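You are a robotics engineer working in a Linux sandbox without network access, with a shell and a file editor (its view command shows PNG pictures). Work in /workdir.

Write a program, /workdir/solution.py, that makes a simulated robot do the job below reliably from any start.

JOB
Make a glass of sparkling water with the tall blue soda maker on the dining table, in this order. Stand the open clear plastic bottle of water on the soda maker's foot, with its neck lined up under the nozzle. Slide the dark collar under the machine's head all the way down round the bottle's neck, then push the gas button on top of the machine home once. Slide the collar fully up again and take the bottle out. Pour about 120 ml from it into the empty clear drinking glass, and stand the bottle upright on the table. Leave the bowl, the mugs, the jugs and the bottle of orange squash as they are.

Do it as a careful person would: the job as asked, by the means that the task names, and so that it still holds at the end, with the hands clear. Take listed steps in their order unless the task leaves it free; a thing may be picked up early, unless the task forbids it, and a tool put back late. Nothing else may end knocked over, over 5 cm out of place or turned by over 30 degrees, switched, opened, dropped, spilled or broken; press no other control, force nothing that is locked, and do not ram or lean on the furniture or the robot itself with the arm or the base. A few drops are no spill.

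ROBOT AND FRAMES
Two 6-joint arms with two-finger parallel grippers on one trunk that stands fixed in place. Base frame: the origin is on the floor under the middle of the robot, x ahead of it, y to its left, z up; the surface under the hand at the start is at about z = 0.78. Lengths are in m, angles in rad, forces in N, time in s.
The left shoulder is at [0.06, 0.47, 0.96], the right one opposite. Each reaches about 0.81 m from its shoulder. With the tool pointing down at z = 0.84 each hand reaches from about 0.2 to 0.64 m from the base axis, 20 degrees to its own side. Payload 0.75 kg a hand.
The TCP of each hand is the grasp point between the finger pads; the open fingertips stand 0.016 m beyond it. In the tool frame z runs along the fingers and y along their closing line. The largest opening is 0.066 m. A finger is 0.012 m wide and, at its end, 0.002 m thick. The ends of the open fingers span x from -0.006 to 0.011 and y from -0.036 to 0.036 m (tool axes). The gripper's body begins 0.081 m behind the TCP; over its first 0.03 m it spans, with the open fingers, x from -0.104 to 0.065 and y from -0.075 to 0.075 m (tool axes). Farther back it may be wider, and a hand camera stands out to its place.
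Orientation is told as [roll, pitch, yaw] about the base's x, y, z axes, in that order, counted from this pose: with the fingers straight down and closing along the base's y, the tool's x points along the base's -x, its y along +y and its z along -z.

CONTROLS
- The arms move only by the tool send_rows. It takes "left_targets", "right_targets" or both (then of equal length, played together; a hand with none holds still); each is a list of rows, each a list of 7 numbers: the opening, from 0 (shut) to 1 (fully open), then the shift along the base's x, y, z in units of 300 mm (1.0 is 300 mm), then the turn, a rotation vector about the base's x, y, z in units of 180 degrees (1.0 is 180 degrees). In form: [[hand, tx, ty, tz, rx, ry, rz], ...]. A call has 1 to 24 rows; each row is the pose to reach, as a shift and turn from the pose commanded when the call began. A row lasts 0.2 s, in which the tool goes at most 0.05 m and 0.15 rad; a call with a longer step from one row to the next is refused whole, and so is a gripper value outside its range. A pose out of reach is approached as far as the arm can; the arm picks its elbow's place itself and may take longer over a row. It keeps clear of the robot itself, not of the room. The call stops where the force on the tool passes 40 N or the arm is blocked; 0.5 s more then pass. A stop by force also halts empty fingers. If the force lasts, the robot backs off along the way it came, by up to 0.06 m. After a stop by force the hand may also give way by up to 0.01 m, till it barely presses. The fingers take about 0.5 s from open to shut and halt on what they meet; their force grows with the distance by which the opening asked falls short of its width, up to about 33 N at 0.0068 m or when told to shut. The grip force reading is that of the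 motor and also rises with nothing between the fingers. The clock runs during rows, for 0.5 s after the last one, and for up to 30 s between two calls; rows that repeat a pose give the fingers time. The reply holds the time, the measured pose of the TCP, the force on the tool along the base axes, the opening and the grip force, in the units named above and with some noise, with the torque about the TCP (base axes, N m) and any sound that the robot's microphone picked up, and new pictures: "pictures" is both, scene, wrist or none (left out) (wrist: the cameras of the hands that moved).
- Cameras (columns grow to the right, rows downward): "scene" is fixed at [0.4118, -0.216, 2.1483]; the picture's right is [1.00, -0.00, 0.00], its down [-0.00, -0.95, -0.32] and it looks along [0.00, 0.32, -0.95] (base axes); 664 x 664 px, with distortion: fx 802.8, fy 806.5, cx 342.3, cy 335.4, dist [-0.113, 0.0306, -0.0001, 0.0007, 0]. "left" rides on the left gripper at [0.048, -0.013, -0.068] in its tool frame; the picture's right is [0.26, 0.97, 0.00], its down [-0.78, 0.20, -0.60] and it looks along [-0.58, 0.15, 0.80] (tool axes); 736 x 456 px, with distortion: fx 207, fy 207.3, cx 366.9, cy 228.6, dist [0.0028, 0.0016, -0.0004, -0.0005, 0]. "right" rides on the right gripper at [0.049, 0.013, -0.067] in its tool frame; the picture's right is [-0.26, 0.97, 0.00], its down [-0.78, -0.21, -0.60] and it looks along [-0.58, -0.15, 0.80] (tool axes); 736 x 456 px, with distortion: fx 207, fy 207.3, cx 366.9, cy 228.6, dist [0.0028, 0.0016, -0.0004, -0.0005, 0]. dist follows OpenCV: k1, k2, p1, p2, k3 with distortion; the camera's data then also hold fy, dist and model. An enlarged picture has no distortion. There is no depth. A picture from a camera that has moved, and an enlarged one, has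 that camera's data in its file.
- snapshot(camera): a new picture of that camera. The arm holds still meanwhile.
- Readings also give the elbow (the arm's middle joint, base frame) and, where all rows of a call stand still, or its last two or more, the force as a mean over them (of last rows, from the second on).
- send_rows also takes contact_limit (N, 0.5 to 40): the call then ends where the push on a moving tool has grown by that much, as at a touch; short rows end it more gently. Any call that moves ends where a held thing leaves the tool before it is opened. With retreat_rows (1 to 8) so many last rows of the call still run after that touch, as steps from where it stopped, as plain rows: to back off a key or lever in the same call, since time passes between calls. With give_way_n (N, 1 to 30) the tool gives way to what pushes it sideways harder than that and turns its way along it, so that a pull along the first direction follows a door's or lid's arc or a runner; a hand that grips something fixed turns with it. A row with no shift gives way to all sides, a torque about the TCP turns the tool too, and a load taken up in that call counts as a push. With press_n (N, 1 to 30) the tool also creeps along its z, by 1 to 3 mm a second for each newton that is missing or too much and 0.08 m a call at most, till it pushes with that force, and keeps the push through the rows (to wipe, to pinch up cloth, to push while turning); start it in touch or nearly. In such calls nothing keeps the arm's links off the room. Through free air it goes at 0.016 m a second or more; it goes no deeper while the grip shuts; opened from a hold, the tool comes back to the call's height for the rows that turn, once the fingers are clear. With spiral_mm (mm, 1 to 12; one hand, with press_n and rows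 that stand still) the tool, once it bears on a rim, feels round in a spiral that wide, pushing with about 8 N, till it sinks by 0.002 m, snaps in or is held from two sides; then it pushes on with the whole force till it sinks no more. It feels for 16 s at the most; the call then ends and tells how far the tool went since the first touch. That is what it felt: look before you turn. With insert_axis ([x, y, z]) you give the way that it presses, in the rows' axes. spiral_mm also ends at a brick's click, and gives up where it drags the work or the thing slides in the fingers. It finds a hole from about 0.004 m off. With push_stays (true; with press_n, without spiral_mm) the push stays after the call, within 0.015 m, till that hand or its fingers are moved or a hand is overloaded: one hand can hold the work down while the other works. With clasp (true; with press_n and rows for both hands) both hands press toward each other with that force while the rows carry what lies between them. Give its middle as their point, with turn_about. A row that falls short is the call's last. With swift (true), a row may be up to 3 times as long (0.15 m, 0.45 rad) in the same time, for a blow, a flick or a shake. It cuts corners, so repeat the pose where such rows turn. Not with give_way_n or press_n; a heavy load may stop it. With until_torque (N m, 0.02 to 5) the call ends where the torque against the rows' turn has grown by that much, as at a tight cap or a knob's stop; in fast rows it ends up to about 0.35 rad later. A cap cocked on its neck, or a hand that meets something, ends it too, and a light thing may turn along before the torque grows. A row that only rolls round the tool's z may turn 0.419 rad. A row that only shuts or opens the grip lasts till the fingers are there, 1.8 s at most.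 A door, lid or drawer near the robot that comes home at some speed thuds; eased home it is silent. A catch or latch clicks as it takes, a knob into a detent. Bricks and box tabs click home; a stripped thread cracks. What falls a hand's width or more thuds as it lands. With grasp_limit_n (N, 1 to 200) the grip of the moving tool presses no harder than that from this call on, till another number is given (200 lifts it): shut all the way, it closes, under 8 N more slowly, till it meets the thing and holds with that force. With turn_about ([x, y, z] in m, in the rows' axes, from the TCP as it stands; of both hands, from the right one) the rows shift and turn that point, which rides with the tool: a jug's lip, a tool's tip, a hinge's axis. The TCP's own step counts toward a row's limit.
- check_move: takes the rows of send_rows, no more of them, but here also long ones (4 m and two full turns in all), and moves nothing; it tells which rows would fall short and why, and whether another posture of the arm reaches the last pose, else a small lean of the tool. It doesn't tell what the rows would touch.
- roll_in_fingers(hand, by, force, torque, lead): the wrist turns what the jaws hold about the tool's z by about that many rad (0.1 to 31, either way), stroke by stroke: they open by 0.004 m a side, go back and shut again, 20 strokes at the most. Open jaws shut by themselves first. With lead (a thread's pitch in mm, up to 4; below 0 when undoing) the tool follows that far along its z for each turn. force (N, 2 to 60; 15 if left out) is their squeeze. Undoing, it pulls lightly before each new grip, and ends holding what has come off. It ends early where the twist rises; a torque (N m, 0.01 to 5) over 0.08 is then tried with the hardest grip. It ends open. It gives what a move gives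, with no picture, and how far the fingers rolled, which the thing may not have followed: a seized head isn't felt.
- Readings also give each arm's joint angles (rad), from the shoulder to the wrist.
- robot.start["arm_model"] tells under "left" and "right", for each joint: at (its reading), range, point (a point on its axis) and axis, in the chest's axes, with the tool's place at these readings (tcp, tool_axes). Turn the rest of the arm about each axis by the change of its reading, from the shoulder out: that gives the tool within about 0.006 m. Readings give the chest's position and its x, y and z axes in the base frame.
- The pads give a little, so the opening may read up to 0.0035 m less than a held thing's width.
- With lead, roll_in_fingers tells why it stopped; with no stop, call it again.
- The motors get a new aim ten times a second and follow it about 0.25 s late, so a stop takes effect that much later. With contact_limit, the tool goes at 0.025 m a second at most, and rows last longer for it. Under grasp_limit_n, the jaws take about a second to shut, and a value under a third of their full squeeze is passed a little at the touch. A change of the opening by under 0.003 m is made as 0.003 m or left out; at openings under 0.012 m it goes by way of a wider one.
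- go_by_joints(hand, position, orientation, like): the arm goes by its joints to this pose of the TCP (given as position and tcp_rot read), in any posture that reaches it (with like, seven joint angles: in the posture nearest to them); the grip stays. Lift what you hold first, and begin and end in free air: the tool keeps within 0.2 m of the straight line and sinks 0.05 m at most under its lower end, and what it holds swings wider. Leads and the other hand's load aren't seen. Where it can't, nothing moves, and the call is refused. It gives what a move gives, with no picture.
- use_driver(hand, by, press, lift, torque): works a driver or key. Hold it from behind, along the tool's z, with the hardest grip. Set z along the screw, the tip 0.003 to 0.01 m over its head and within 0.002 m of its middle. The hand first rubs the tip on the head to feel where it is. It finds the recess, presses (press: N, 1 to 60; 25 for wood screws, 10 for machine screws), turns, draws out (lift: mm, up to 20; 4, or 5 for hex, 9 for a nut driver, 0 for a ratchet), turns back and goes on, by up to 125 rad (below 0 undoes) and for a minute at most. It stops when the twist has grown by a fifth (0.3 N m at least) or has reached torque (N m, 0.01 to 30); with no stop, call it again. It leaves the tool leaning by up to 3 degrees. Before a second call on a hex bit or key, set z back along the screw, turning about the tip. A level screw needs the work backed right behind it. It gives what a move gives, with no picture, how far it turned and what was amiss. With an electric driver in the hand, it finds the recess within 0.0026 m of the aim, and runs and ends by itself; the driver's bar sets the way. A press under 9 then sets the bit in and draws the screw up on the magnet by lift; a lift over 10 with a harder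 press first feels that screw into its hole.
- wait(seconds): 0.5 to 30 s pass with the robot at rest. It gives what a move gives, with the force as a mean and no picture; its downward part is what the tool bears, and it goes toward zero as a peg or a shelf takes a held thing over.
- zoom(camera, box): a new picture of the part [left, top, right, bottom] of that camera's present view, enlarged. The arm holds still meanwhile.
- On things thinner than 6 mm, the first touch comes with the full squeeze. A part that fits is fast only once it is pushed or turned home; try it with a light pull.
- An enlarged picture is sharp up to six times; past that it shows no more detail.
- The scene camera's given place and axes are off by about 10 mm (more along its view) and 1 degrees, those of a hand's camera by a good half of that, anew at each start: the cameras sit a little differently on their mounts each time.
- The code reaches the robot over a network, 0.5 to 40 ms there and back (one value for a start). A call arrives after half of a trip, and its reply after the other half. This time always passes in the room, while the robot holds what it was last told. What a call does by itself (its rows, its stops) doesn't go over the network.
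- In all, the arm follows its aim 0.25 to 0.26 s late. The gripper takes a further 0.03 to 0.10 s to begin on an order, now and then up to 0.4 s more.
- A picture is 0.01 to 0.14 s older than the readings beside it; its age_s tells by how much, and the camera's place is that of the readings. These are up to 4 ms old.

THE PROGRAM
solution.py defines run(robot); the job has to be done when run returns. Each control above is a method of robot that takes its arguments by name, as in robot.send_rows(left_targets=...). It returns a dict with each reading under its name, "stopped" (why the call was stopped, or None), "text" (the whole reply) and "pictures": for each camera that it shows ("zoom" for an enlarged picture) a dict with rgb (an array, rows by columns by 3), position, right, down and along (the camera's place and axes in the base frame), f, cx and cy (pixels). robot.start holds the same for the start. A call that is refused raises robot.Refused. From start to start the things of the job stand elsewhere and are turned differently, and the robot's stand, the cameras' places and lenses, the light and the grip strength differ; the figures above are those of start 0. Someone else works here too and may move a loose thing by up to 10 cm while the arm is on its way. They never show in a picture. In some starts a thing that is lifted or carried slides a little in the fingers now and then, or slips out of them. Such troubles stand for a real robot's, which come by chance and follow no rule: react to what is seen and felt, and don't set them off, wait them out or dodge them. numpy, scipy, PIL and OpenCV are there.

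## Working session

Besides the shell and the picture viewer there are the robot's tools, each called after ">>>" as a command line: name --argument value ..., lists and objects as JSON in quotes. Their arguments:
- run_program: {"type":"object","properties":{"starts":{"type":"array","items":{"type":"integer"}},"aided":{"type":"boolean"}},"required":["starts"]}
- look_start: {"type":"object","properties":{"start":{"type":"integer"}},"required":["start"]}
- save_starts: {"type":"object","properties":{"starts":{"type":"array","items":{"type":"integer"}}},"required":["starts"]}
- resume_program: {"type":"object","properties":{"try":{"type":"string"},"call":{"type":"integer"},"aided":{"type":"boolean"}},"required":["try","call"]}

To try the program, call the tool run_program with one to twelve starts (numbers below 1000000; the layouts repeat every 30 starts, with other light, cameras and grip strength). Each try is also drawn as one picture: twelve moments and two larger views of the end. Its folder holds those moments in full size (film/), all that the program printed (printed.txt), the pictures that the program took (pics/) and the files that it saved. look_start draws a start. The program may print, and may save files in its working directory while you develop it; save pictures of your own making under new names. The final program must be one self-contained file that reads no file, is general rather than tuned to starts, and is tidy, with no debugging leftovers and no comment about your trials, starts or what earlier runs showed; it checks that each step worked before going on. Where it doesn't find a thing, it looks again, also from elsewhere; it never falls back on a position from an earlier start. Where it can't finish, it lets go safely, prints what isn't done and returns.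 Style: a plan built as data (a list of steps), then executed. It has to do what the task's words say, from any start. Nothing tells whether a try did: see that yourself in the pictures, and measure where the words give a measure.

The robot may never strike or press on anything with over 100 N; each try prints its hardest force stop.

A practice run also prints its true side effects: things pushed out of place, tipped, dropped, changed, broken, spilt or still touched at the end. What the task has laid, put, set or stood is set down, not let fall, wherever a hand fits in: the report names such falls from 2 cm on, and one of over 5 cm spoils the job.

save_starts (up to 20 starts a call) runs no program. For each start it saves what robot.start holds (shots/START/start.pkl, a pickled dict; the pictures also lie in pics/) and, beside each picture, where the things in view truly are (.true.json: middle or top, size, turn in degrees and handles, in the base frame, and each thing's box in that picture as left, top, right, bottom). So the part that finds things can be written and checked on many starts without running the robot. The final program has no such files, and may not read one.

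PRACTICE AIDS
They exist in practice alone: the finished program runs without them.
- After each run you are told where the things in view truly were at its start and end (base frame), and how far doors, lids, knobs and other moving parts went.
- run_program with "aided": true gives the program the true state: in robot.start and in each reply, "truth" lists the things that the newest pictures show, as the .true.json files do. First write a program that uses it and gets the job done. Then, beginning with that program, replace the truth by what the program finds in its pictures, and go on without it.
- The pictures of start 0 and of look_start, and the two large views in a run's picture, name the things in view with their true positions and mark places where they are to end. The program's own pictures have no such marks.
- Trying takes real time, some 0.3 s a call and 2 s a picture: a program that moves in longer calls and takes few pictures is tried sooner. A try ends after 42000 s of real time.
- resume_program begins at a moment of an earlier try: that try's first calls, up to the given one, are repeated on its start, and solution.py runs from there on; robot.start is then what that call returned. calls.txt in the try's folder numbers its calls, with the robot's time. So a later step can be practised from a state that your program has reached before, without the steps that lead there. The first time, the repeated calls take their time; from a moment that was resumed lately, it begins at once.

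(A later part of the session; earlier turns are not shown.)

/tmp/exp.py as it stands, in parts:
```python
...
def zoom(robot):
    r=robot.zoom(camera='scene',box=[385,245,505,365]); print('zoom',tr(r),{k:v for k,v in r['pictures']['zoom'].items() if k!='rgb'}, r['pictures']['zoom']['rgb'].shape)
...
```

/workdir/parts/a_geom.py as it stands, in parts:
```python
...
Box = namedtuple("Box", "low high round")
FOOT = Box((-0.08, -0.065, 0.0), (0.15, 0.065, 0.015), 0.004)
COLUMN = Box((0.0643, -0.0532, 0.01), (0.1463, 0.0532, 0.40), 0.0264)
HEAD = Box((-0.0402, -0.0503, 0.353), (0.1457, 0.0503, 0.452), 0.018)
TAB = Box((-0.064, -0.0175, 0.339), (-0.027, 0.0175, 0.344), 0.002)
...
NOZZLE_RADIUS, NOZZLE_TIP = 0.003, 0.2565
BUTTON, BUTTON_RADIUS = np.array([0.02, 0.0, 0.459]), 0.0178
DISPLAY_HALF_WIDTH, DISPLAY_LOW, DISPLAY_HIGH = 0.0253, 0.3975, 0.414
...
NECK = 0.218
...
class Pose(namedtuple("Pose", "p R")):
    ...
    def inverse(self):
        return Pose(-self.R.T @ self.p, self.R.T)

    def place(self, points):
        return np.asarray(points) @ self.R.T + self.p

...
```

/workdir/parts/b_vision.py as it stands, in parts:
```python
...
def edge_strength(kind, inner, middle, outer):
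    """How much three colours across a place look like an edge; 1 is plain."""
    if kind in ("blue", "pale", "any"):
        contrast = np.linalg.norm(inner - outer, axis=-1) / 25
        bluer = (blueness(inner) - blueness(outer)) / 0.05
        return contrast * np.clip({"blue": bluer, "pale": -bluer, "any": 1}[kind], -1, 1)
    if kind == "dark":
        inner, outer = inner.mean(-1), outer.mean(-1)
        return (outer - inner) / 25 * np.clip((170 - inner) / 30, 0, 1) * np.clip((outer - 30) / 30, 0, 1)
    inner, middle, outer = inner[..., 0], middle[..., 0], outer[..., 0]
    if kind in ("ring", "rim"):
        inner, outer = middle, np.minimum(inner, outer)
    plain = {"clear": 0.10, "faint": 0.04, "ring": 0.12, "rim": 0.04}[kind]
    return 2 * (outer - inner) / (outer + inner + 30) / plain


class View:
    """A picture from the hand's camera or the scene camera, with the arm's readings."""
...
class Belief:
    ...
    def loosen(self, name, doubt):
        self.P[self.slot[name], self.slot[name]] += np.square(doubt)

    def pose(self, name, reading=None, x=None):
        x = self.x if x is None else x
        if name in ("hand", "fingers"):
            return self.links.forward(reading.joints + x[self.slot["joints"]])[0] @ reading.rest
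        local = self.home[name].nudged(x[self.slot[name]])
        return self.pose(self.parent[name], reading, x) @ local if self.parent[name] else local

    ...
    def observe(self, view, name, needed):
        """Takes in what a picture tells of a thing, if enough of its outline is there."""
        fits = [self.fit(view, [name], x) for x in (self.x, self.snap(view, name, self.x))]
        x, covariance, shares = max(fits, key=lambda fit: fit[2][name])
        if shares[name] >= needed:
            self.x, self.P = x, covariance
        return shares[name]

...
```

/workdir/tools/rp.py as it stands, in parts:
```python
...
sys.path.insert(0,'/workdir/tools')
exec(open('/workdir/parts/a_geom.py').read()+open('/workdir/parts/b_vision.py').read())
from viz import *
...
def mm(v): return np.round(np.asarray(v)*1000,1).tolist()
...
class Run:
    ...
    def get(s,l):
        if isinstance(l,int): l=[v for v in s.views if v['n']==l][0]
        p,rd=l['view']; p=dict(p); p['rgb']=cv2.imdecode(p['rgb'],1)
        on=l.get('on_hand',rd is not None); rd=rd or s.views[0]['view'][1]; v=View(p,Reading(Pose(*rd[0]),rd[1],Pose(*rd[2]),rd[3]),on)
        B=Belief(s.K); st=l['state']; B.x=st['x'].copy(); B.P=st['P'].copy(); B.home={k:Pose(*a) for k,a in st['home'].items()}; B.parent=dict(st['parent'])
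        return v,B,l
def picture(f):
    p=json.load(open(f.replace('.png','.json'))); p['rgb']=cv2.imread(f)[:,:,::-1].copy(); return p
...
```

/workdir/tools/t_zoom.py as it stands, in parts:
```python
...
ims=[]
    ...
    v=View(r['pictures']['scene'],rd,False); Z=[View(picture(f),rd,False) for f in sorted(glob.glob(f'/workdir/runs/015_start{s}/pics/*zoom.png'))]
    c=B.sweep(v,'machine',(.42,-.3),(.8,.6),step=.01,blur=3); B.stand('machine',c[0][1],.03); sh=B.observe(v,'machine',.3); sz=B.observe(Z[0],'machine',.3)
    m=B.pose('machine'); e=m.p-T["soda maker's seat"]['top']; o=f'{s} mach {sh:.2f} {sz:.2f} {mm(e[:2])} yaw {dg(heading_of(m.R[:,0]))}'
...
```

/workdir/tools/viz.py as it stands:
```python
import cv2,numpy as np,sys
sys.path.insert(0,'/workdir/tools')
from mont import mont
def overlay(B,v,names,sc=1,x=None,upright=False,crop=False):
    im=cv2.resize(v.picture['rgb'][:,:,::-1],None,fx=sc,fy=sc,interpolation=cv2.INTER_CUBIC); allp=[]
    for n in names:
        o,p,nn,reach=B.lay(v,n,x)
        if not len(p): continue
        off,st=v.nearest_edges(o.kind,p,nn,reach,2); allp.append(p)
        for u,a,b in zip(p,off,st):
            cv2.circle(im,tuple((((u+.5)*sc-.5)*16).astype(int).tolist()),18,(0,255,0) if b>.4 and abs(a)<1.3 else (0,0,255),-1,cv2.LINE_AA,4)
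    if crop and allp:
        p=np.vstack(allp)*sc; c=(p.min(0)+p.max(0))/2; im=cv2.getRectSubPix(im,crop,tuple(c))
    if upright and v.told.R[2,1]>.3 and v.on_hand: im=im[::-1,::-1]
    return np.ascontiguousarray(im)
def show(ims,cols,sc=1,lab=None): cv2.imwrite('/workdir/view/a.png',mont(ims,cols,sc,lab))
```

```bash
cd /workdir; python3 - <<'E'
a=open('parts/a_geom.py').read()
a=a.replace("(0.15, 0.065, 0.015), 0.004)","(0.1504, 0.065, 0.015), 0.0072)").replace("HEAD = Box((-0.0402, -0.0503, 0.353), (0.1457, 0.0503, 0.452), 0.018)","HEAD = Box((-0.0402, -0.0502, 0.353), (0.1457, 0.0502, 0.452), 0.0177)").replace("0.459]), 0.0178","0.459]), 0.0177")
open('parts/a_geom.py','w').write(a)
b=open('parts/b_vision.py').read()
b=b.replace('''    inner, middle, outer = inner[..., 0], middle[..., 0], outer[..., 0]
    if kind in ("ring", "rim"):
        inner, outer = middle, np.minimum(inner, outer)
    plain = {"clear": 0.10, "faint": 0.04, "ring": 0.12, "rim": 0.04}[kind]
    return 2 * (outer - inner) / (outer + inner + 30) / plain
''','''    if kind in ("ring", "rim"):
        inner, outer = middle, np.minimum(inner, outer)
    darker = 2 * (outer - inner) / (outer + inner + 30)
    if kind == "clear" and MODE:
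        return np.where(outer[..., 2] > outer[..., 0], darker[..., 2], darker[..., 0]) / 0.1
    return darker[..., 0] / {"clear": 0.10, "faint": 0.04, "ring": 0.12, "rim": 0.04}[kind]
''')+"\nMODE=1\n"
open('parts/b_vision.py','w').write(b)
E
cd tools; sed -i "s/sh=B.observe(v,'machine',.3); sz=/P=B.P.copy(); sh=B.observe(v,'machine',.3); B.P=P; sz=/" t_zoom.py; python3 t_zoom.py | sed 's/false [0-9.]*//g'
cat > t_seat.py <<'E'
import rp
from rp import *
R=Run('009'); F=sorted(glob.glob('/workdir/runs/012_start0/pics/*zoom.png')); ims=[]
for mode in (0,1):
  rp.MODE=mode
  for f,n,tr in zip(F,(48,48,51,54,58),((0,0,136),(2,-4,140),(0,-2,131),(0,-1,130),(0,-1,130))):
    v,B,l=R.get(n); p=picture(f); k=.55; p['rgb']=cv2.resize(p['rgb'],None,fx=k,fy=k,interpolation=cv2.INTER_AREA); p['f']*=k; p['cx']=(p['cx']+.5)*k-.5; p['cy']=(p['cy']+.5)*k-.5
    z=View(p,v.reading,False); B.loosen('scene',[.003]*3+[.003]*3); B.loosen('joints',.01); B.loosen('bottle',[.003,.003,.003,0,.02,.02] if n<53 else [.004,.004,0,0,0,0])
    a=B.observe(z,'machine',.3); b=B.observe(z,'bottle',.2); q=B.pose('machine').inverse()@B.pose('bottle',v.reading)
    print(mode,n,round(a,2),round(b,2),'mid',mm(q.place([0,0,.114-NECK])),tr,'base',mm(q.place([0,0,-NECK]))); ims.append(overlay(B,z,['machine','bottle'],1.5)[:440,:480].copy())
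  o=[]
  for l in R.views:
    if 'bottle' in l['tag']:
        v,B,l=R.get(l); o.append(round(float(B.observe(v,'bottle',.3)),2))
  print(o,np.mean(o))
show(ims[:2]+ims[3:7]+ims[8:],4)
E
python3 t_seat.py
```

```text
1 mach 0.74 0.67 [-5.3, 3.9] yaw 0.2 | bottle 0.81 sh 0.87 0.80 err [-0.4, -0.2]  | glass 0.84 sh 0.92 0.92 err [-0.6, -0.2]  1.6
2 mach 0.79 0.66 [-3.1, -5.2] yaw 0.0 | bottle 0.78 sh 0.84 0.61 err [-2.5, -0.1]  | glass 0.88 sh 0.91 0.96 err [-2.2, 0.2]  1.3
3 mach 0.73 0.63 [0.6, 2.8] yaw 0.1 | bottle 0.84 sh 0.88 0.55 err [-1.1, -0.8]  | glass 0.69 sh 0.90 0.91 err [-0.8, -0.1]  1.4
4 mach 0.78 0.65 [-1.0, -0.3] yaw 0.4 | bottle 0.85 sh 0.88 0.64 err [-1.2, 0.3]  | glass 0.84 sh 0.89 0.93 err [-0.6, 0.2]  1.3
5 mach 0.76 0.64 [-2.1, -3.9] yaw 0.4 | bottle 0.85 sh 0.88 0.67 err [-0.7, 0.2]  | glass 0.82 sh 0.93 0.91 err [-1.1, -0.1]  1.3
6 mach 0.83 0.68 [5.1, -2.7] yaw -0.6 | bottle 0.58 sh 0.71 0.70 err [-0.2, -0.4]  | glass 0.87 sh 0.98 0.95 err [-0.7, -0.6]  1.4
7 mach 0.78 0.69 [-2.1, 6.8] yaw 0.9 | bottle 0.85 sh 0.90 0.66 err [-1.7, -1.6]  | glass 0.51 sh 0.59 0.81 err [-1.2, 0.4]  1.3
8 mach 0.76 0.70 [-5.0, -3.8] yaw 0.5 | bottle 0.86 sh 0.89 0.72 err [-1.1, -0.9]  | glass 0.61 sh 0.78 0.77 err [-1.3, 0.4]  1.1
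9 mach 0.95 0.58 [9.5, -4.2] yaw 0.1 | bottle 0.76 sh 0.85 0.64 err [0.3, -5.8]  | glass 0.63 sh 0.87 0.86 err [-1.4, -8.1]  1.2
10 mach 0.80 0.66 [-9.0, -1.4] yaw 0.5 | bottle 0.81 sh 0.87 0.62 err [-0.1, -0.4]  | glass 0.80 sh 0.93 0.93 err [-0.6, -0.0]  1.2
11 mach 0.70 0.65 [4.9, -12.9] yaw -1.5 | bottle 0.78 sh 0.85 0.63 err [-1.1, -0.7]  | glass 0.84 sh 0.96 0.92 err [-0.7, 0.0]  1.5
12 mach 0.86 0.69 [7.3, -9.6] yaw 0.4 | bottle 0.78 sh 0.86 0.67 err [-1.1, -0.6]  | glass 0.73 sh 0.90 0.90 err [-0.6, -0.1]  1.5
0 48 0.81 0.78 mid [-0.8, -1.8, 141.5] (0, 0, 136) base [-0.1, -0.7, 27.5]
0 48 0.79 0.72 mid [0.5, -5.2, 144.5] (2, -4, 140) base [2.2, -4.8, 30.6]
0 51 0.81 0.69 mid [0.1, -2.9, 130.4] (0, -2, 131) base [1.6, -0.9, 16.4]
0 54 0.75 0.69 mid [0.3, -0.4, 129.0] (0, -1, 130) base [0.3, -0.4, 15.0]
0 58 0.76 0.66 mid [-0.7, -0.3, 129.0] (0, -1, 130) base [-0.7, -0.2, 15.0]
[0.68, 0.59, 0.74, 0.65, 0.62, 0.78, 0.64, 0.59, 0.72, 0.65, 0.61, 0.47, 0.59, 0.63, 0.46, 0.72, 0.58, 0.63, 0.54, 0.66, 0.66, 0.83, 0.8, 0.86, 0.79, 0.77, 0.62, 0.68, 0.62, 0.63, 0.65, 0.65, 0.67, 0.62, 0.63, 0.67, 0.65, 0.72, 0.82, 0.83, 0.83, 0.86] 0.6764285714285714
1 48 0.81 0.56 mid [-1.2, -3.9, 146.8] (0, 0, 136) base [0.8, -3.1, 32.8]
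1 48 0.79 0.58 mid [0.9, -3.5, 139.8] (2, -4, 140) base [3.0, -3.3, 25.8]
1 51 0.81 0.6 mid [-1.3, -3.1, 132.9] (0, -2, 131) base [-0.8, -0.6, 18.9]
1 54 0.75 0.56 mid [1.3, -0.9, 129.0] (0, -1, 130) base [1.4, -0.9, 15.0]
1 58 0.76 0.63 mid [-0.7, -0.1, 129.0] (0, -1, 130) base [-0.7, -0.1, 15.0]
[0.68, 0.58, 0.78, 0.65, 0.73, 0.75, 0.61, 0.58, 0.69, 0.65, 0.58, 0.23, 0.64, 0.66, 0.52, 0.75, 0.65, 0.66, 0.51, 0.66, 0.63, 0.82, 0.8, 0.86, 0.79, 0.78, 0.64, 0.71, 0.63, 0.66, 0.65, 0.63, 0.67, 0.63, 0.64, 0.68, 0.65, 0.75, 0.85, 0.83, 0.83, 0.86] 0.6797619047619047
```

View /workdir/view/a.png

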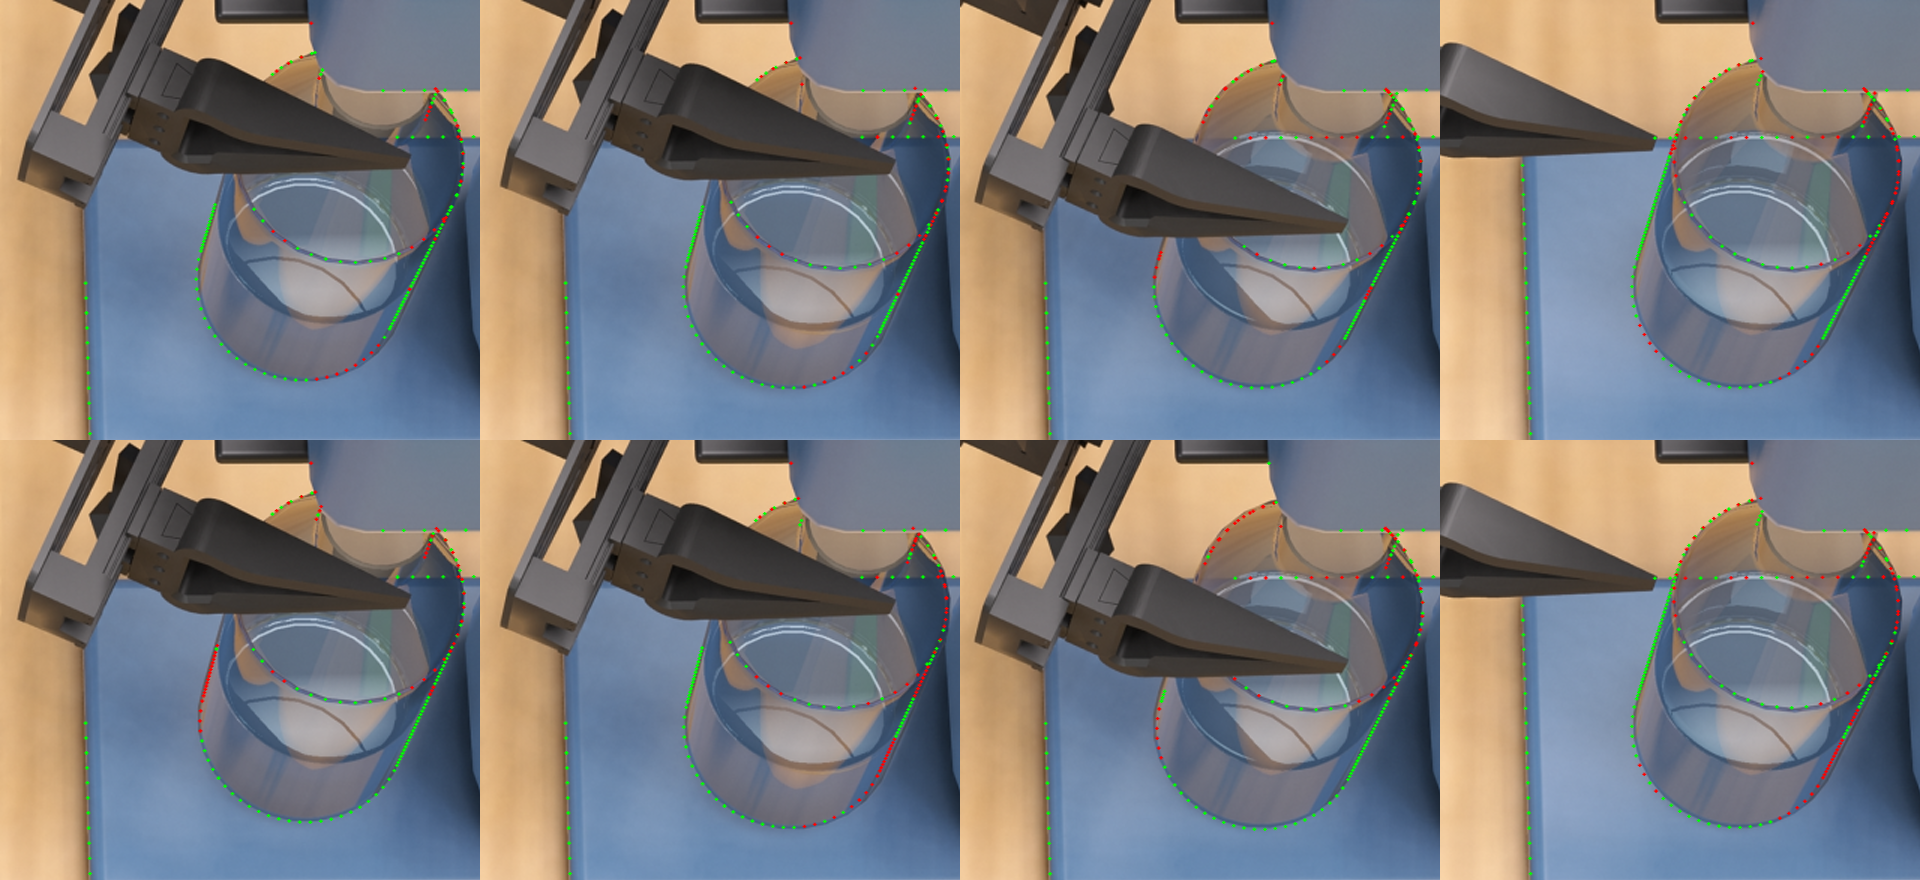

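```bash
cd /workdir; ls; ls parts tools runs; wc -l parts/*; cat parts/a_geom.py
```

```text
parts
pics
runs
shots
solution.py
start0
tools
view
parts:
a_geom.py
b_vision.py
c_arm.py
dev0.py
dev_log.py
test1.py

runs:
003_start0
004_start0
005_start10
005_start6
005_start9
006_start1
006_start2
006_start3
006_start4
006_start5
006_start6
006_start7
006_start8
007_start6
008_start0
009_start0
010_start0
011_start0
012_start0
013_start0
015_start1
015_start10
015_start11
015_start12
015_start2
015_start3
015_start4
015_start5
015_start6
015_start7
015_start8
015_start9

tools:
bfit.py
bundle.py
ffit.py
fric.py
g.pkl
g2.pkl
geo.py
kin.py
last.py
mfit.py
mfit2.log
mfit2.py
mont.py
raw.py
reach.py
rp.py
summ.py
t_f.py
t_held.py
t_prof.py
t_scene.py
t_seat.py
t_shape.py
t_zoom.py
up.py
viz.py
  310 parts/a_geom.py
  255 parts/b_vision.py
  134 parts/c_arm.py
   91 parts/dev0.py
   50 parts/dev_log.py
  119 parts/test1.py
  959 total
"""Makes a glass of sparkling water with the soda maker, using the left arm.

Models of the fingers, the soda maker, the bottle and the glass are fitted to
edges in the pictures. One Kalman filter holds their places together with the
errors of the cameras and of the arm's readings. PLAN, at the end, lists the
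steps. Lengths are in m, angles in rad, volumes in ml.
"""
from collections import namedtuple

import cv2
import numpy as np
from scipy.spatial import ConvexHull
from scipy.spatial.transform import Rotation

UP = np.array([0.0, 0.0, 1.0])
TABLE = 0.78
FINGERS_DOWN = np.diag([-1.0, 1.0, -1.0])
deg = np.radians

# The soda maker: origin on the table under the nozzle, x towards its back.
Box = namedtuple("Box", "low high round")
FOOT = Box((-0.08, -0.065, 0.0), (0.1504, 0.065, 0.015), 0.0072)
COLUMN = Box((0.0643, -0.0532, 0.01), (0.1463, 0.0532, 0.40), 0.0264)
HEAD = Box((-0.0402, -0.0502, 0.353), (0.1457, 0.0502, 0.452), 0.0177)
TAB = Box((-0.064, -0.0175, 0.339), (-0.027, 0.0175, 0.344), 0.002)
COLLAR_RADIUS, COLLAR_FOOT, COLLAR_TRAVEL = 0.0295, 0.328, 0.095
NOZZLE_RADIUS, NOZZLE_TIP = 0.003, 0.2565
BUTTON, BUTTON_RADIUS = np.array([0.02, 0.0, 0.459]), 0.0177
DISPLAY_HALF_WIDTH, DISPLAY_LOW, DISPLAY_HIGH = 0.0253, 0.3975, 0.414

# Turned shapes, as (radius, height) from the base up. The bottle's origin is
# the point in its neck that the fingers close on.
NECK = 0.218
BOTTLE = ((0.039, -NECK), (0.039, 0.150 - NECK), (0.0187, 0.204 - NECK), (0.0183, 0.228 - NECK))
BOTTLE_RING = (0.039, 0.150 - NECK)
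GLASS = ((0.0285, 0.0), (0.035, 0.095))

# Edges of a finger in tool axes (y counted outwards from its pad), each with
# the side on which the air lies.
FINGER_EDGES = (
    ((0.0001, -0.0002, 0.0157), (-0.0178, 0.0046, -0.035), (0, -1, 0)),
    ((0.0001, -0.0002, 0.0157), (0.0075, -0.0001, 0.0159), (0, -1, 0)),
    ((0.00996, 0.0022, 0.015), (0.01545, 0.0137, -0.012), (1, 0, 0)),
)
FINGER_HULL = ConvexHull([(-0.001, -0.001, 0.017), (0.009, -0.001, 0.017), (0.011, 0.003, 0.016),
                          (0.022, 0.034, -0.035), (-0.036, 0.005, -0.085), (-0.036, 0.045, -0.085),
                          (0.026, 0.005, -0.085), (0.027, 0.045, -0.085)]).equations
RAIL = Box((-0.03, -0.1, -0.1), (0.0, 0.1, -0.052), 0.0)
WRIST = Box((-0.06, -0.055, -0.3), (0.075, 0.055, -0.052), 0.0)


class Failed(Exception):
    """A step could not be done."""


# ---------------------------------------------------------------- geometry

def turn(vector):
    return cv2.Rodrigues(np.asarray(vector, float))[0]


def turn_between(a, b):
    """Rotation vector, in base axes, that takes orientation a to b."""
    return Rotation.from_matrix(b @ a.T).as_rotvec()


def unit(v):
    return v / (np.linalg.norm(v, axis=-1, keepdims=True) + 1e-12)


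def squared_up(axes):
    u, _, vt = np.linalg.svd(np.array(axes, float).T)
    return u @ vt


def direction(heading):
    return np.array([np.cos(heading), np.sin(heading), 0.0])


def heading_of(v):
    return np.arctan2(v[1], v[0])


def attitude(heading, pitch=0.0, roll=0.0):
    """Tool axes for fingers along a heading, pitched down from level.

    With no roll the camera is underneath and the fingers close sideways.
    """
    return (turn(heading * UP) @ turn([0, pitch - np.pi / 2, 0])
            @ FINGERS_DOWN @ turn(roll * UP))


class Pose(namedtuple("Pose", "p R")):
    """A place and axes."""

    def __matmul__(self, other):
        return Pose(self.p + self.R @ other.p, self.R @ other.R)

    def inverse(self):
        return Pose(-self.R.T @ self.p, self.R.T)

    def place(self, points):
        return np.asarray(points) @ self.R.T + self.p

    def nudged(self, twist):
        return Pose(self.p + twist[:3], turn(twist[3:]) @ self.R)

    def shifted(self, shift):
        return Pose(self.p + shift, self.R)

    def twist_to(self, other):
        return np.r_[other.p - self.p, turn_between(self.R, other.R)]


def standing(x, y, height=0.0, yaw=0.0):
    return Pose(np.array([x, y, TABLE + height]), turn(yaw * UP))


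def tool_reading(reply):
    axes = Rotation.from_euler("xyz", reply["left_tcp_rot"]).as_matrix()
    return Pose(np.array(reply["left_position"], float), axes @ FINGERS_DOWN)


class Linkage:
    """Kinematics of the left arm, over its six moving joints."""

    def __init__(self, start):
        model = start["arm_model"]["left"]
        chest = Pose(np.array(start["chest position"]), squared_up(start["chest axes"]))
        self.moving = np.flatnonzero(np.ptp(model["range"], axis=1) > 0)
        self.rest = np.array(model["at"])[self.moving]
        self.limits = np.array(model["range"])[self.moving]
        self.points = chest.place(model["point"])[self.moving]
        self.axes = unit(np.array(model["axis"])[self.moving]) @ chest.R.T
        self.tool = chest @ Pose(np.array(model["tcp"]), squared_up(model["tool_axes"]))
        self.shoulder = self.points[1]

    def joints(self, reply):
        return np.array(reply["left_joint angles"])[self.moving]

    def forward(self, q):
        """The tool's pose and its Jacobian."""
        link, points, axes = Pose(np.zeros(3), np.eye(3)), [], []
        for point, axis, angle in zip(self.points, self.axes, q - self.rest):
            points.append(link.place(point))
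            axes.append(link.R @ axis)
            swing = turn(axis * angle)
            link = link @ Pose(point - swing @ point, swing)
        tool = link @ self.tool
        return tool, np.vstack([np.cross(axes, tool.p - points).T, np.transpose(axes)])

    def solve(self, goal, q, in_plane=False):
        """Joint angles near q for a pose, and how far they miss it.

        In plane, the forearm is not rolled and the tool's heading is left free.
        """
        weight = np.array([1, 1, 1, 0.3, 0.3, 0 if in_plane else 0.3])
        used = np.array([1, 1, 1, 0 if in_plane else 1, 1, 1])
        for _ in range(80):
            tool, jacobian = self.forward(q)
            if in_plane:
                veer = heading_of(tool.R[:, 2]) - heading_of(goal.R[:, 2])
                goal = Pose(goal.p, turn(veer * UP) @ goal.R)
            miss, jacobian = tool.twist_to(goal) * weight, jacobian * weight[:, None] * used
            if np.linalg.norm(miss) < 1e-4:
                break
            step = jacobian.T @ np.linalg.solve(jacobian @ jacobian.T + 2e-4 * np.eye(6), miss)
            q = np.clip(q + step / max(1.0, np.abs(step).max() / 0.3), *self.limits.T)
        return q, np.linalg.norm(miss)

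    def heading_to(self, point):
        return heading_of(point - self.shoulder)


# ---------------------------------------------------------------- outlines

class Outline(namedtuple("Outline", "points along outward kind")):
    """Points on the edges that a thing shows, and what kind of edge each is."""

    def only(self, keep):
        return Outline(*(part[keep] for part in self))


def joined(outlines):
    return Outline(*map(np.concatenate, zip(*outlines)))


def line(a, b, outward, kind, spacing):
    a, b = np.asarray(a, float), np.asarray(b, float)
    n = max(2, int(np.linalg.norm(b - a) / spacing))
    points = a + np.outer((np.arange(n) + 0.5) / n, b - a)
    return Outline(points, np.tile(unit(b - a), (n, 1)),
                   np.tile(np.asarray(outward, float), (n, 1)), np.full(n, kind))


def circle(radius, height, kind, lean=0.0, count=48):
    angles = np.arange(count) * 2 * np.pi / count
    radial = np.c_[np.cos(angles), np.sin(angles), np.zeros(count)]
    return Outline(radius * radial + height * UP, np.cross(UP, radial),
                   radial + lean * UP, np.full(count, kind))


def box_outline(box, eye, kind, spacing):
    low, high = np.add(box.low, box.round), np.subtract(box.high, box.round)
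    edges = []
    for a, b, c in ((0, 1, 2), (1, 2, 0), (2, 0, 1)):
        for side_b, side_c in ((-1, -1), (-1, 1), (1, -1), (1, 1)):
            start = low.copy()
            start[b], start[c] = (high if side_b > 0 else low)[b], (high if side_c > 0 else low)[c]
            end = start.copy()
            end[a] = high[a]
            sight = (eye - start)[[b, c]]
            spread = np.arccos(min(1.0, box.round / np.linalg.norm(sight)))
            for angle in heading_of(sight) + spread * np.array([-1, 1]):
                normal = np.zeros(3)
                normal[b], normal[c] = np.cos(angle), np.sin(angle)
                if normal[b] * side_b >= 0 and normal[c] * side_c >= 0:
                    bulge = box.round * normal
                    edges.append(line(start + bulge, end + bulge, normal, kind, spacing))
    return joined(edges)


def flank_outline(profile, eye, kind, spacing):
    """The straight side edges of a turned shape."""
    edges = [circle(0, 0, kind).only(slice(0))]
    for (r0, z0), (r1, z1) in zip(profile, profile[1:]):
        reach = (r0 + (r1 - r0) / (z1 - z0) * (eye[2] - z0)) / np.hypot(eye[0], eye[1])
        if abs(reach) < 1:
            for side in (-1, 1):
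                radial = direction(heading_of(eye) + side * np.arccos(reach))
                edges.append(line(r0 * radial + z0 * UP, r1 * radial + z1 * UP, radial, kind, spacing))
    return joined(edges)


def turned_outline(profile, eye, kind, spacing):
    """Side edges, and the arcs where a face seen meets a face turned away."""
    edges = [flank_outline(profile, eye, kind, spacing)]
    corners = np.array([(0, profile[0][1]), *profile, (0, profile[-1][1])])
    runs = unit(np.diff(corners, axis=0))
    for (radius, height), below, above in zip(profile, runs, runs[1:]):
        if below[0] * above[1] - below[1] * above[0] > 0:
            lean = -(below[0] + above[0]) / (below[1] + above[1])
            arc = circle(radius, height, kind, lean, int(2 * np.pi * radius / spacing))
            sight = eye - arc.points
            out, up = (sight[:, :2] * arc.outward[:, :2]).sum(1), sight[:, 2]
            edges.append(arc.only((out * below[1] - up * below[0]) * (out * above[1] - up * above[0]) < 0))
    return joined(edges)


def crosses(planes, points, eye, reach=1.0):
    """Whether the sight lines meet a convex body, up to reach times the points' distance."""
    start, rate = planes[:, :3] @ eye + planes[:, 3], (points - eye) @ planes[:, :3].T + 1e-12
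    enter = np.where(rate < 0, -start / rate, 0).max(1)
    leave = np.where(rate > 0, -start / rate, reach).min(1)
    return np.maximum(enter, 0) < np.minimum(leave, reach)


def box_planes(box):
    margin = 0.25 * box.round
    return np.r_[np.c_[-np.eye(3), np.add(box.low, margin)], np.c_[np.eye(3), np.subtract(margin, box.high)]]


def behind_fingers(points, eye, opening):
    """Whether the gripper hides these points; all is given in tool axes."""
    pad = np.array([0, opening / 2, 0])
    hidden = [crosses(FINGER_HULL, points * mirror - pad, eye * mirror - pad) for mirror in ((1, 1, 1), (1, -1, 1))]
    return np.any(hidden, axis=0) | crosses(box_planes(RAIL), points, eye)


def machine_outline(eye):
    body, edges = (FOOT, COLUMN, HEAD), []
    for box in body:
        edge = box_outline(box, eye, "blue", 0.006)
        covered = [crosses(box_planes(other), edge.points, eye, 9.0) for other in body if other is not box]
        edges.append(edge.only(~np.any(covered, axis=0)))
    if eye[2] > BUTTON[2] + 0.05:
        rim = circle(BUTTON_RADIUS, 0.0, "pale", count=24)
        rim = rim._replace(points=rim.points + BUTTON)
        edges.append(rim.only(rim.outward @ (eye - BUTTON) < 0))
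    if (HEAD.low[0] - eye[0]) > 0.3 * np.linalg.norm(eye - (HEAD.low[0], 0, DISPLAY_LOW)):
        x, y = HEAD.low[0], DISPLAY_HALF_WIDTH
        for side, z in ((-1, DISPLAY_LOW), (1, DISPLAY_HIGH)):
            edges.append(line((x, -y, z), (x, y, z), side * UP, "pale", 0.005))
            edges.append(line((x, side * y, DISPLAY_LOW), (x, side * y, DISPLAY_HIGH), (0, side, 0), "pale", 0.005))
    return joined(edges)


def collar_outline(eye):
    nozzle = ((NOZZLE_RADIUS, NOZZLE_TIP), (NOZZLE_RADIUS, COLLAR_FOOT - 0.02))
    tab = box_outline(TAB, eye, "dark", 0.002)
    return joined([tab.only(tab.points[:, 0] < -COLLAR_RADIUS - 0.003),
                   flank_outline(nozzle, eye, "any", 0.005)])


def bottle_outline(eye):
    return joined([turned_outline(BOTTLE, eye, "clear", 0.004), circle(*BOTTLE_RING, "ring")])


def glass_outline(eye):
    rim = circle(GLASS[-1][0] - 0.001, GLASS[-1][1], "rim")
    return joined([turned_outline(GLASS, eye, "faint", 0.004), rim.only(rim.outward @ eye > 0)])


def fingers_outline(opening):
    edges = []
    for side in (-1, 1):
        mirror, pad = np.array([1, side, 1]), np.array([0, side * opening / 2, 0])
        edges += [line(mirror * a + pad, mirror * b + pad, mirror * air, "dark", 0.002)
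                  for a, b, air in FINGER_EDGES]
    return joined(edges)
```

```bash
cd /workdir; cat parts/b_vision.py
```

```text
OUTLINES = {"machine": machine_outline, "collar": collar_outline,
            "bottle": bottle_outline, "glass": glass_outline}


# ---------------------------------------------------------------- pictures

def blueness(rgb):
    return np.clip((rgb[..., 2] - rgb[..., 0]) / (rgb[..., 2] + rgb[..., 0] + 20), -0.1, 0.2)


def edge_strength(kind, inner, middle, outer):
    """How much three colours across a place look like an edge; 1 is plain."""
    if kind in ("blue", "pale", "any"):
        contrast = np.linalg.norm(inner - outer, axis=-1) / 25
        bluer = (blueness(inner) - blueness(outer)) / 0.05
        return contrast * np.clip({"blue": bluer, "pale": -bluer, "any": 1}[kind], -1, 1)
    if kind == "dark":
        inner, outer = inner.mean(-1), outer.mean(-1)
        return (outer - inner) / 25 * np.clip((170 - inner) / 30, 0, 1) * np.clip((outer - 30) / 30, 0, 1)
    if kind in ("ring", "rim"):
        inner, outer = middle, np.minimum(inner, outer)
    darker = 2 * (outer - inner) / (outer + inner + 30)
    if kind == "clear" and MODE:
        return np.where(outer[..., 2] > outer[..., 0], darker[..., 2], darker[..., 0]) / 0.1
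    return darker[..., 0] / {"clear": 0.10, "faint": 0.04, "ring": 0.12, "rim": 0.04}[kind]


class View:
    """A picture from the hand's camera or the scene camera, with the arm's readings."""

    def __init__(self, picture, reading, on_hand):
        self.picture, self.reading, self.on_hand = picture, reading, on_hand
        self.told = Pose(np.array(picture["position"], float),
                         squared_up([picture["right"], picture["down"], picture["along"]]))
        self.rgb = np.asarray(picture["rgb"], np.float32)
        self.size = np.array(self.rgb.shape[1::-1])
        self.blurred = {}

    def project(self, seen):
        """Pixels of points that are given in the camera's axes."""
        pic = self.picture
        depth = np.maximum(seen[..., 2], 1e-3)
        x, y = seen[..., 0] / depth, seen[..., 1] / depth
        if "dist" in pic:
            k1, k2, p1, p2, k3 = pic["dist"]
            r2 = np.minimum(x * x + y * y, 1.5 * ((self.size / 2 / pic["f"]) ** 2).sum())
            bulge = 1 + r2 * (k1 + r2 * (k2 + r2 * k3))
            x, y = (x * bulge + 2 * p1 * x * y + p2 * (r2 + 2 * x * x),
                    y * bulge + 2 * p2 * x * y + p1 * (r2 + 2 * y * y))
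        return np.stack([pic["cx"] + pic["f"] * x, pic["cy"] + pic.get("fy", pic["f"]) * y], -1)

    def shows(self, pixels):
        return np.all((pixels > 2) & (pixels < self.size - 3), axis=-1)

    def colours(self, pixels, blur=0.6):
        if blur not in self.blurred:
            self.blurred[blur] = cv2.GaussianBlur(self.rgb, (0, 0), blur)
        grid = np.clip(pixels, -9, 9999).astype(np.float32)
        return cv2.remap(self.blurred[blur], grid, None, cv2.INTER_LINEAR, borderMode=cv2.BORDER_REPLICATE)

    def lay(self, outline, relative):
        """The part of an outline in view, its pixels, outward normals and line widths."""
        seen = relative.place(outline.points)
        keep = (seen[:, 2] > 0.015) & self.shows(self.project(seen))
        keep &= (outline.kind != "ring") | (seen[:, 2] < 0.0015 * self.picture["f"])
        outline, seen = outline.only(keep), seen[keep]
        pixels = self.project(seen)
        run = self.project(seen + 1e-4 * outline.along @ relative.R.T) - pixels
        away = self.project(seen + 1e-4 * outline.outward @ relative.R.T) - pixels
        normals = unit(run[:, ::-1] * (1, -1))
        normals *= np.where((normals * away).sum(1) < 0, -1, 1)[:, None]
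        thin = np.isin(outline.kind, ("ring", "rim"))
        reach = np.where(thin, 1.5 + 0.001 * self.picture["f"] / seen[:, 2], 1.0)
        return outline, pixels, normals, reach

    def strengths(self, kinds, pixels, normals, reach, blur=0.6):
        """Edge strengths for each outline point (rows) at its trial pixels (columns)."""
        tap = (normals * np.maximum(reach, 1.5 * blur)[:, None])[:, None]
        found = np.zeros(pixels.shape[:2])
        for kind in np.unique(kinds):
            rows = kinds == kind
            found[rows] = edge_strength(kind, *(self.colours(pixels[rows] + side * tap[rows], blur)
                                                for side in (-1, 0, 1)))
        return found * self.shows(pixels)

    def support(self, kinds, pixels, normals, reach, blur):
        """How well an outline is borne out at each trial place. Glass makes no strong edges."""
        found = self.strengths(kinds, pixels, normals, reach, blur)
        opaque = np.isin(kinds, ("faint", "rim"))[:, None] & (np.abs(found) > 7)
        return np.where(opaque, -0.5, np.clip(found, -0.5, 1)).mean(0)

    def nearest_edges(self, kinds, pixels, normals, reach, window):
        """Distance of each point's edge along its normal, and its strength."""
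        steps = np.arange(-window - 0.5, window + 0.6, 0.5)
        found = self.strengths(kinds, pixels[:, None] + normals[:, None] * steps[:, None], normals, reach)
        before, peak, after = found[:, :-2], found[:, 1:-1], found[:, 2:]
        steps = steps[1:-1]
        merit = np.clip(peak, 0, 1.5) * ((peak >= before) & (peak > after))
        best = np.arange(len(found)), (merit * np.exp(-0.7 * (steps / window) ** 2)).argmax(1)
        bend = np.minimum(before[best] - 2 * peak[best] + after[best], -1e-6)
        offset = steps[best[1]] + np.clip(0.25 * (before[best] - after[best]) / bend, -0.25, 0.25)
        return offset, np.minimum(merit[best], 1)


Reading = namedtuple("Reading", "tool joints rest opening")


# ---------------------------------------------------------------- the filter

class Belief:
    """Where everything is, as six corrections to each of a few frames."""

    FRAMES = ("scene", "mount", "joints", "machine", "collar", "bottle", "glass")

    def __init__(self, links):
        self.links = links
        self.slot = {name: np.arange(6) + 6 * i for i, name in enumerate(self.FRAMES)}
        self.x = np.zeros(6 * len(self.FRAMES))
        self.P = np.eye(len(self.x))
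        self.home, self.parent = {}, {}
        origin = Pose(np.zeros(3), np.eye(3))
        self.put("scene", origin, [0.012] * 3 + [0.015] * 3)
        self.put("mount", origin, [0.005] * 3 + [0.006] * 3)
        self.put("joints", origin, [0.03] * 6)
        self.put("collar", origin, [1e-4] * 6, "machine")

    def put(self, name, pose, doubt, parent=None):
        """Starts a frame afresh; its parent is the room, the hand or the machine."""
        slot = self.slot[name]
        self.home[name], self.parent[name] = pose, parent
        self.x[slot] = self.P[slot] = self.P[:, slot] = 0
        self.P[slot, slot] = np.square(doubt)

    def stand(self, name, pose, doubt):
        self.put(name, pose, [doubt, doubt, 3e-4, 1e-3, 1e-3, 0.1 if name == "machine" else 1e-3])

    def loosen(self, name, doubt):
        self.P[self.slot[name], self.slot[name]] += np.square(doubt)

    def pose(self, name, reading=None, x=None):
        x = self.x if x is None else x
        if name in ("hand", "fingers"):
            return self.links.forward(reading.joints + x[self.slot["joints"]])[0] @ reading.rest
        local = self.home[name].nudged(x[self.slot[name]])
        return self.pose(self.parent[name], reading, x) @ local if self.parent[name] else local

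    def camera(self, view, x=None):
        x = self.x if x is None else x
        if not view.on_hand:
            return view.told.nudged(x[self.slot["scene"]])
        mount = (view.reading.tool.inverse() @ view.told).nudged(x[self.slot["mount"]])
        return self.pose("hand", view.reading, x) @ mount

    def relative(self, view, name, x=None):
        return self.camera(view, x).inverse() @ self.pose(name, view.reading, x)

    def lay(self, view, name, x=None):
        relative = self.relative(view, name, x)
        if name == "fingers":
            return view.lay(fingers_outline(view.reading.opening), relative)
        return view.lay(self.unhidden(view, OUTLINES[name](relative.inverse().p), relative), relative)

    def unhidden(self, view, outline, relative):
        """The part of an outline that neither the hand nor the machine's head covers."""
        seen, camera = relative.place(outline.points), self.camera(view)
        lens = self.pose("hand", view.reading).inverse() @ camera
        hidden = behind_fingers(lens.place(seen), lens.p, view.reading.opening)
        if not view.on_hand:
            hidden |= crosses(box_planes(WRIST), lens.place(seen), lens.p)
            if "machine" in self.home:
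                lens = self.pose("machine").inverse() @ camera
                hidden |= crosses(box_planes(HEAD), lens.place(seen), lens.p) & (outline.kind != "blue") & (outline.kind != "pale")
        return outline.only(~hidden)

    def slopes(self, view, name, points, x):
        """How the pixels of a thing's points move with each state."""
        frames = {"joints", "mount" if view.on_hand else "scene", name, self.parent.get(name)}
        pixels = view.project(self.relative(view, name, x).place(points))
        slopes = np.zeros((len(points), 2, len(x)))
        for i in np.concatenate([self.slot[frame] for frame in frames & set(self.FRAMES)]):
            moved = x.copy()
            moved[i] += 1e-6
            slopes[..., i] = (view.project(self.relative(view, name, moved).place(points)) - pixels) / 1e-6
        return slopes

    def snap(self, view, name, x):
        """Tries the likeliest ways in which a thing may be off in the picture."""
        outline, pixels, normals, reach = self.lay(view, name, x)
        if len(pixels) < 12:
            return x
        root = np.linalg.cholesky(self.P)
        slopes = self.slopes(view, name, outline.points, x) @ root
        _, sizes, modes = np.linalg.svd(slopes.reshape(-1, len(x)), full_matrices=False)
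        sizes, modes, step = sizes[:4] / np.sqrt(len(pixels)), modes[:4], 1.5
        while np.prod(2 * (3 * sizes / step).astype(int) + 1) > 15000:
            step *= 1.1
        counts = (3 * sizes / step).astype(int)
        trials = np.stack(np.meshgrid(*(np.arange(-n, n + 1) * step / size
                                        for n, size in zip(counts, sizes))), -1).reshape(-1, 4)
        few = slice(None, None, 1 + len(pixels) // 120)
        moved = pixels[few, None] + np.swapaxes(slopes[few] @ modes.T @ trials.T, 1, 2)
        support = view.support(outline.kind[few], moved, normals[few], reach[few], round(0.6 * step))
        return x + root @ modes.T @ trials[(support - 0.004 * (trials ** 2).sum(1)).argmax()]

    def fit(self, view, names, x=None, windows=(7, 5, 3, 2, 2)):
        """Fits outlines to edges: the new states, their covariance, the share of each that fits."""
        x = self.x if x is None else x
        prior, shares = np.linalg.inv(self.P), {}
        for window in windows:
            rows, offsets, trust = [], [], []
            for name in names:
                outline, pixels, normals, reach = self.lay(view, name, x)
                offset, strength = view.nearest_edges(outline.kind, pixels, normals, reach, window)
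                shares[name] = ((strength > 0.4) & (np.abs(offset) < 1.3)).sum() / max(len(pixels), 20)
                rows.append(np.einsum("nij,ni->nj", self.slopes(view, name, outline.points, x), normals))
                offsets.append(offset)
                trust.append(strength * (strength > 0.25))
            rows, offsets, trust = map(np.concatenate, (rows, offsets, trust))
            step = np.zeros(len(x))
            for scale in window * np.array([1.0, 0.5, 0.3, 0.3]):
                weights = trust / (1 + ((offsets - rows @ step) / scale) ** 2) / 1.5 ** 2
                information = prior + rows.T @ (rows * weights[:, None])
                step = np.linalg.solve(information, rows.T @ (weights * offsets) + prior @ (self.x - x))
            x = x + step
        covariance = np.linalg.inv(information)
        return x, (covariance + covariance.T) / 2, shares

    def observe(self, view, name, needed):
        """Takes in what a picture tells of a thing, if enough of its outline is there."""
        fits = [self.fit(view, [name], x) for x in (self.x, self.snap(view, name, self.x))]
        x, covariance, shares = max(fits, key=lambda fit: fit[2][name])
        if shares[name] >= needed:
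            self.x, self.P = x, covariance
        return shares[name]

    def sweep(self, view, name, low, high, height=0.0, yaw=0.0, step=0.002, blur=0.6):
        """Tries a thing all over a part of the table: (support, pose), best first."""
        camera, found = self.camera(view).inverse(), []
        tiles = np.ceil(np.subtract(high, low) / 0.06).astype(int)
        size = np.subtract(high, low) / tiles
        shifts = np.stack(np.meshgrid(*(np.arange(-s / 2, s / 2, step) for s in size), [0.0]), -1).reshape(-1, 3)
        for tile in np.ndindex(*tiles):
            pose = standing(*(low + (np.array(tile) + 0.5) * size), height, yaw)
            relative = camera @ pose
            whole = OUTLINES[name](relative.inverse().p).only(slice(None, None, 2))
            outline, _, normals, reach = view.lay(self.unhidden(view, whole, relative), relative)
            if len(reach) >= 0.3 * len(whole.kind):
                pixels = view.project(relative.place(outline.points)[:, None] + shifts @ camera.R.T)
                support = view.support(outline.kind, pixels, normals, reach, blur)
                found.append((support.max(), pose.shifted(shifts[support.argmax()])))
        return sorted(found, key=lambda entry: -entry[0])

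MODE=1
```

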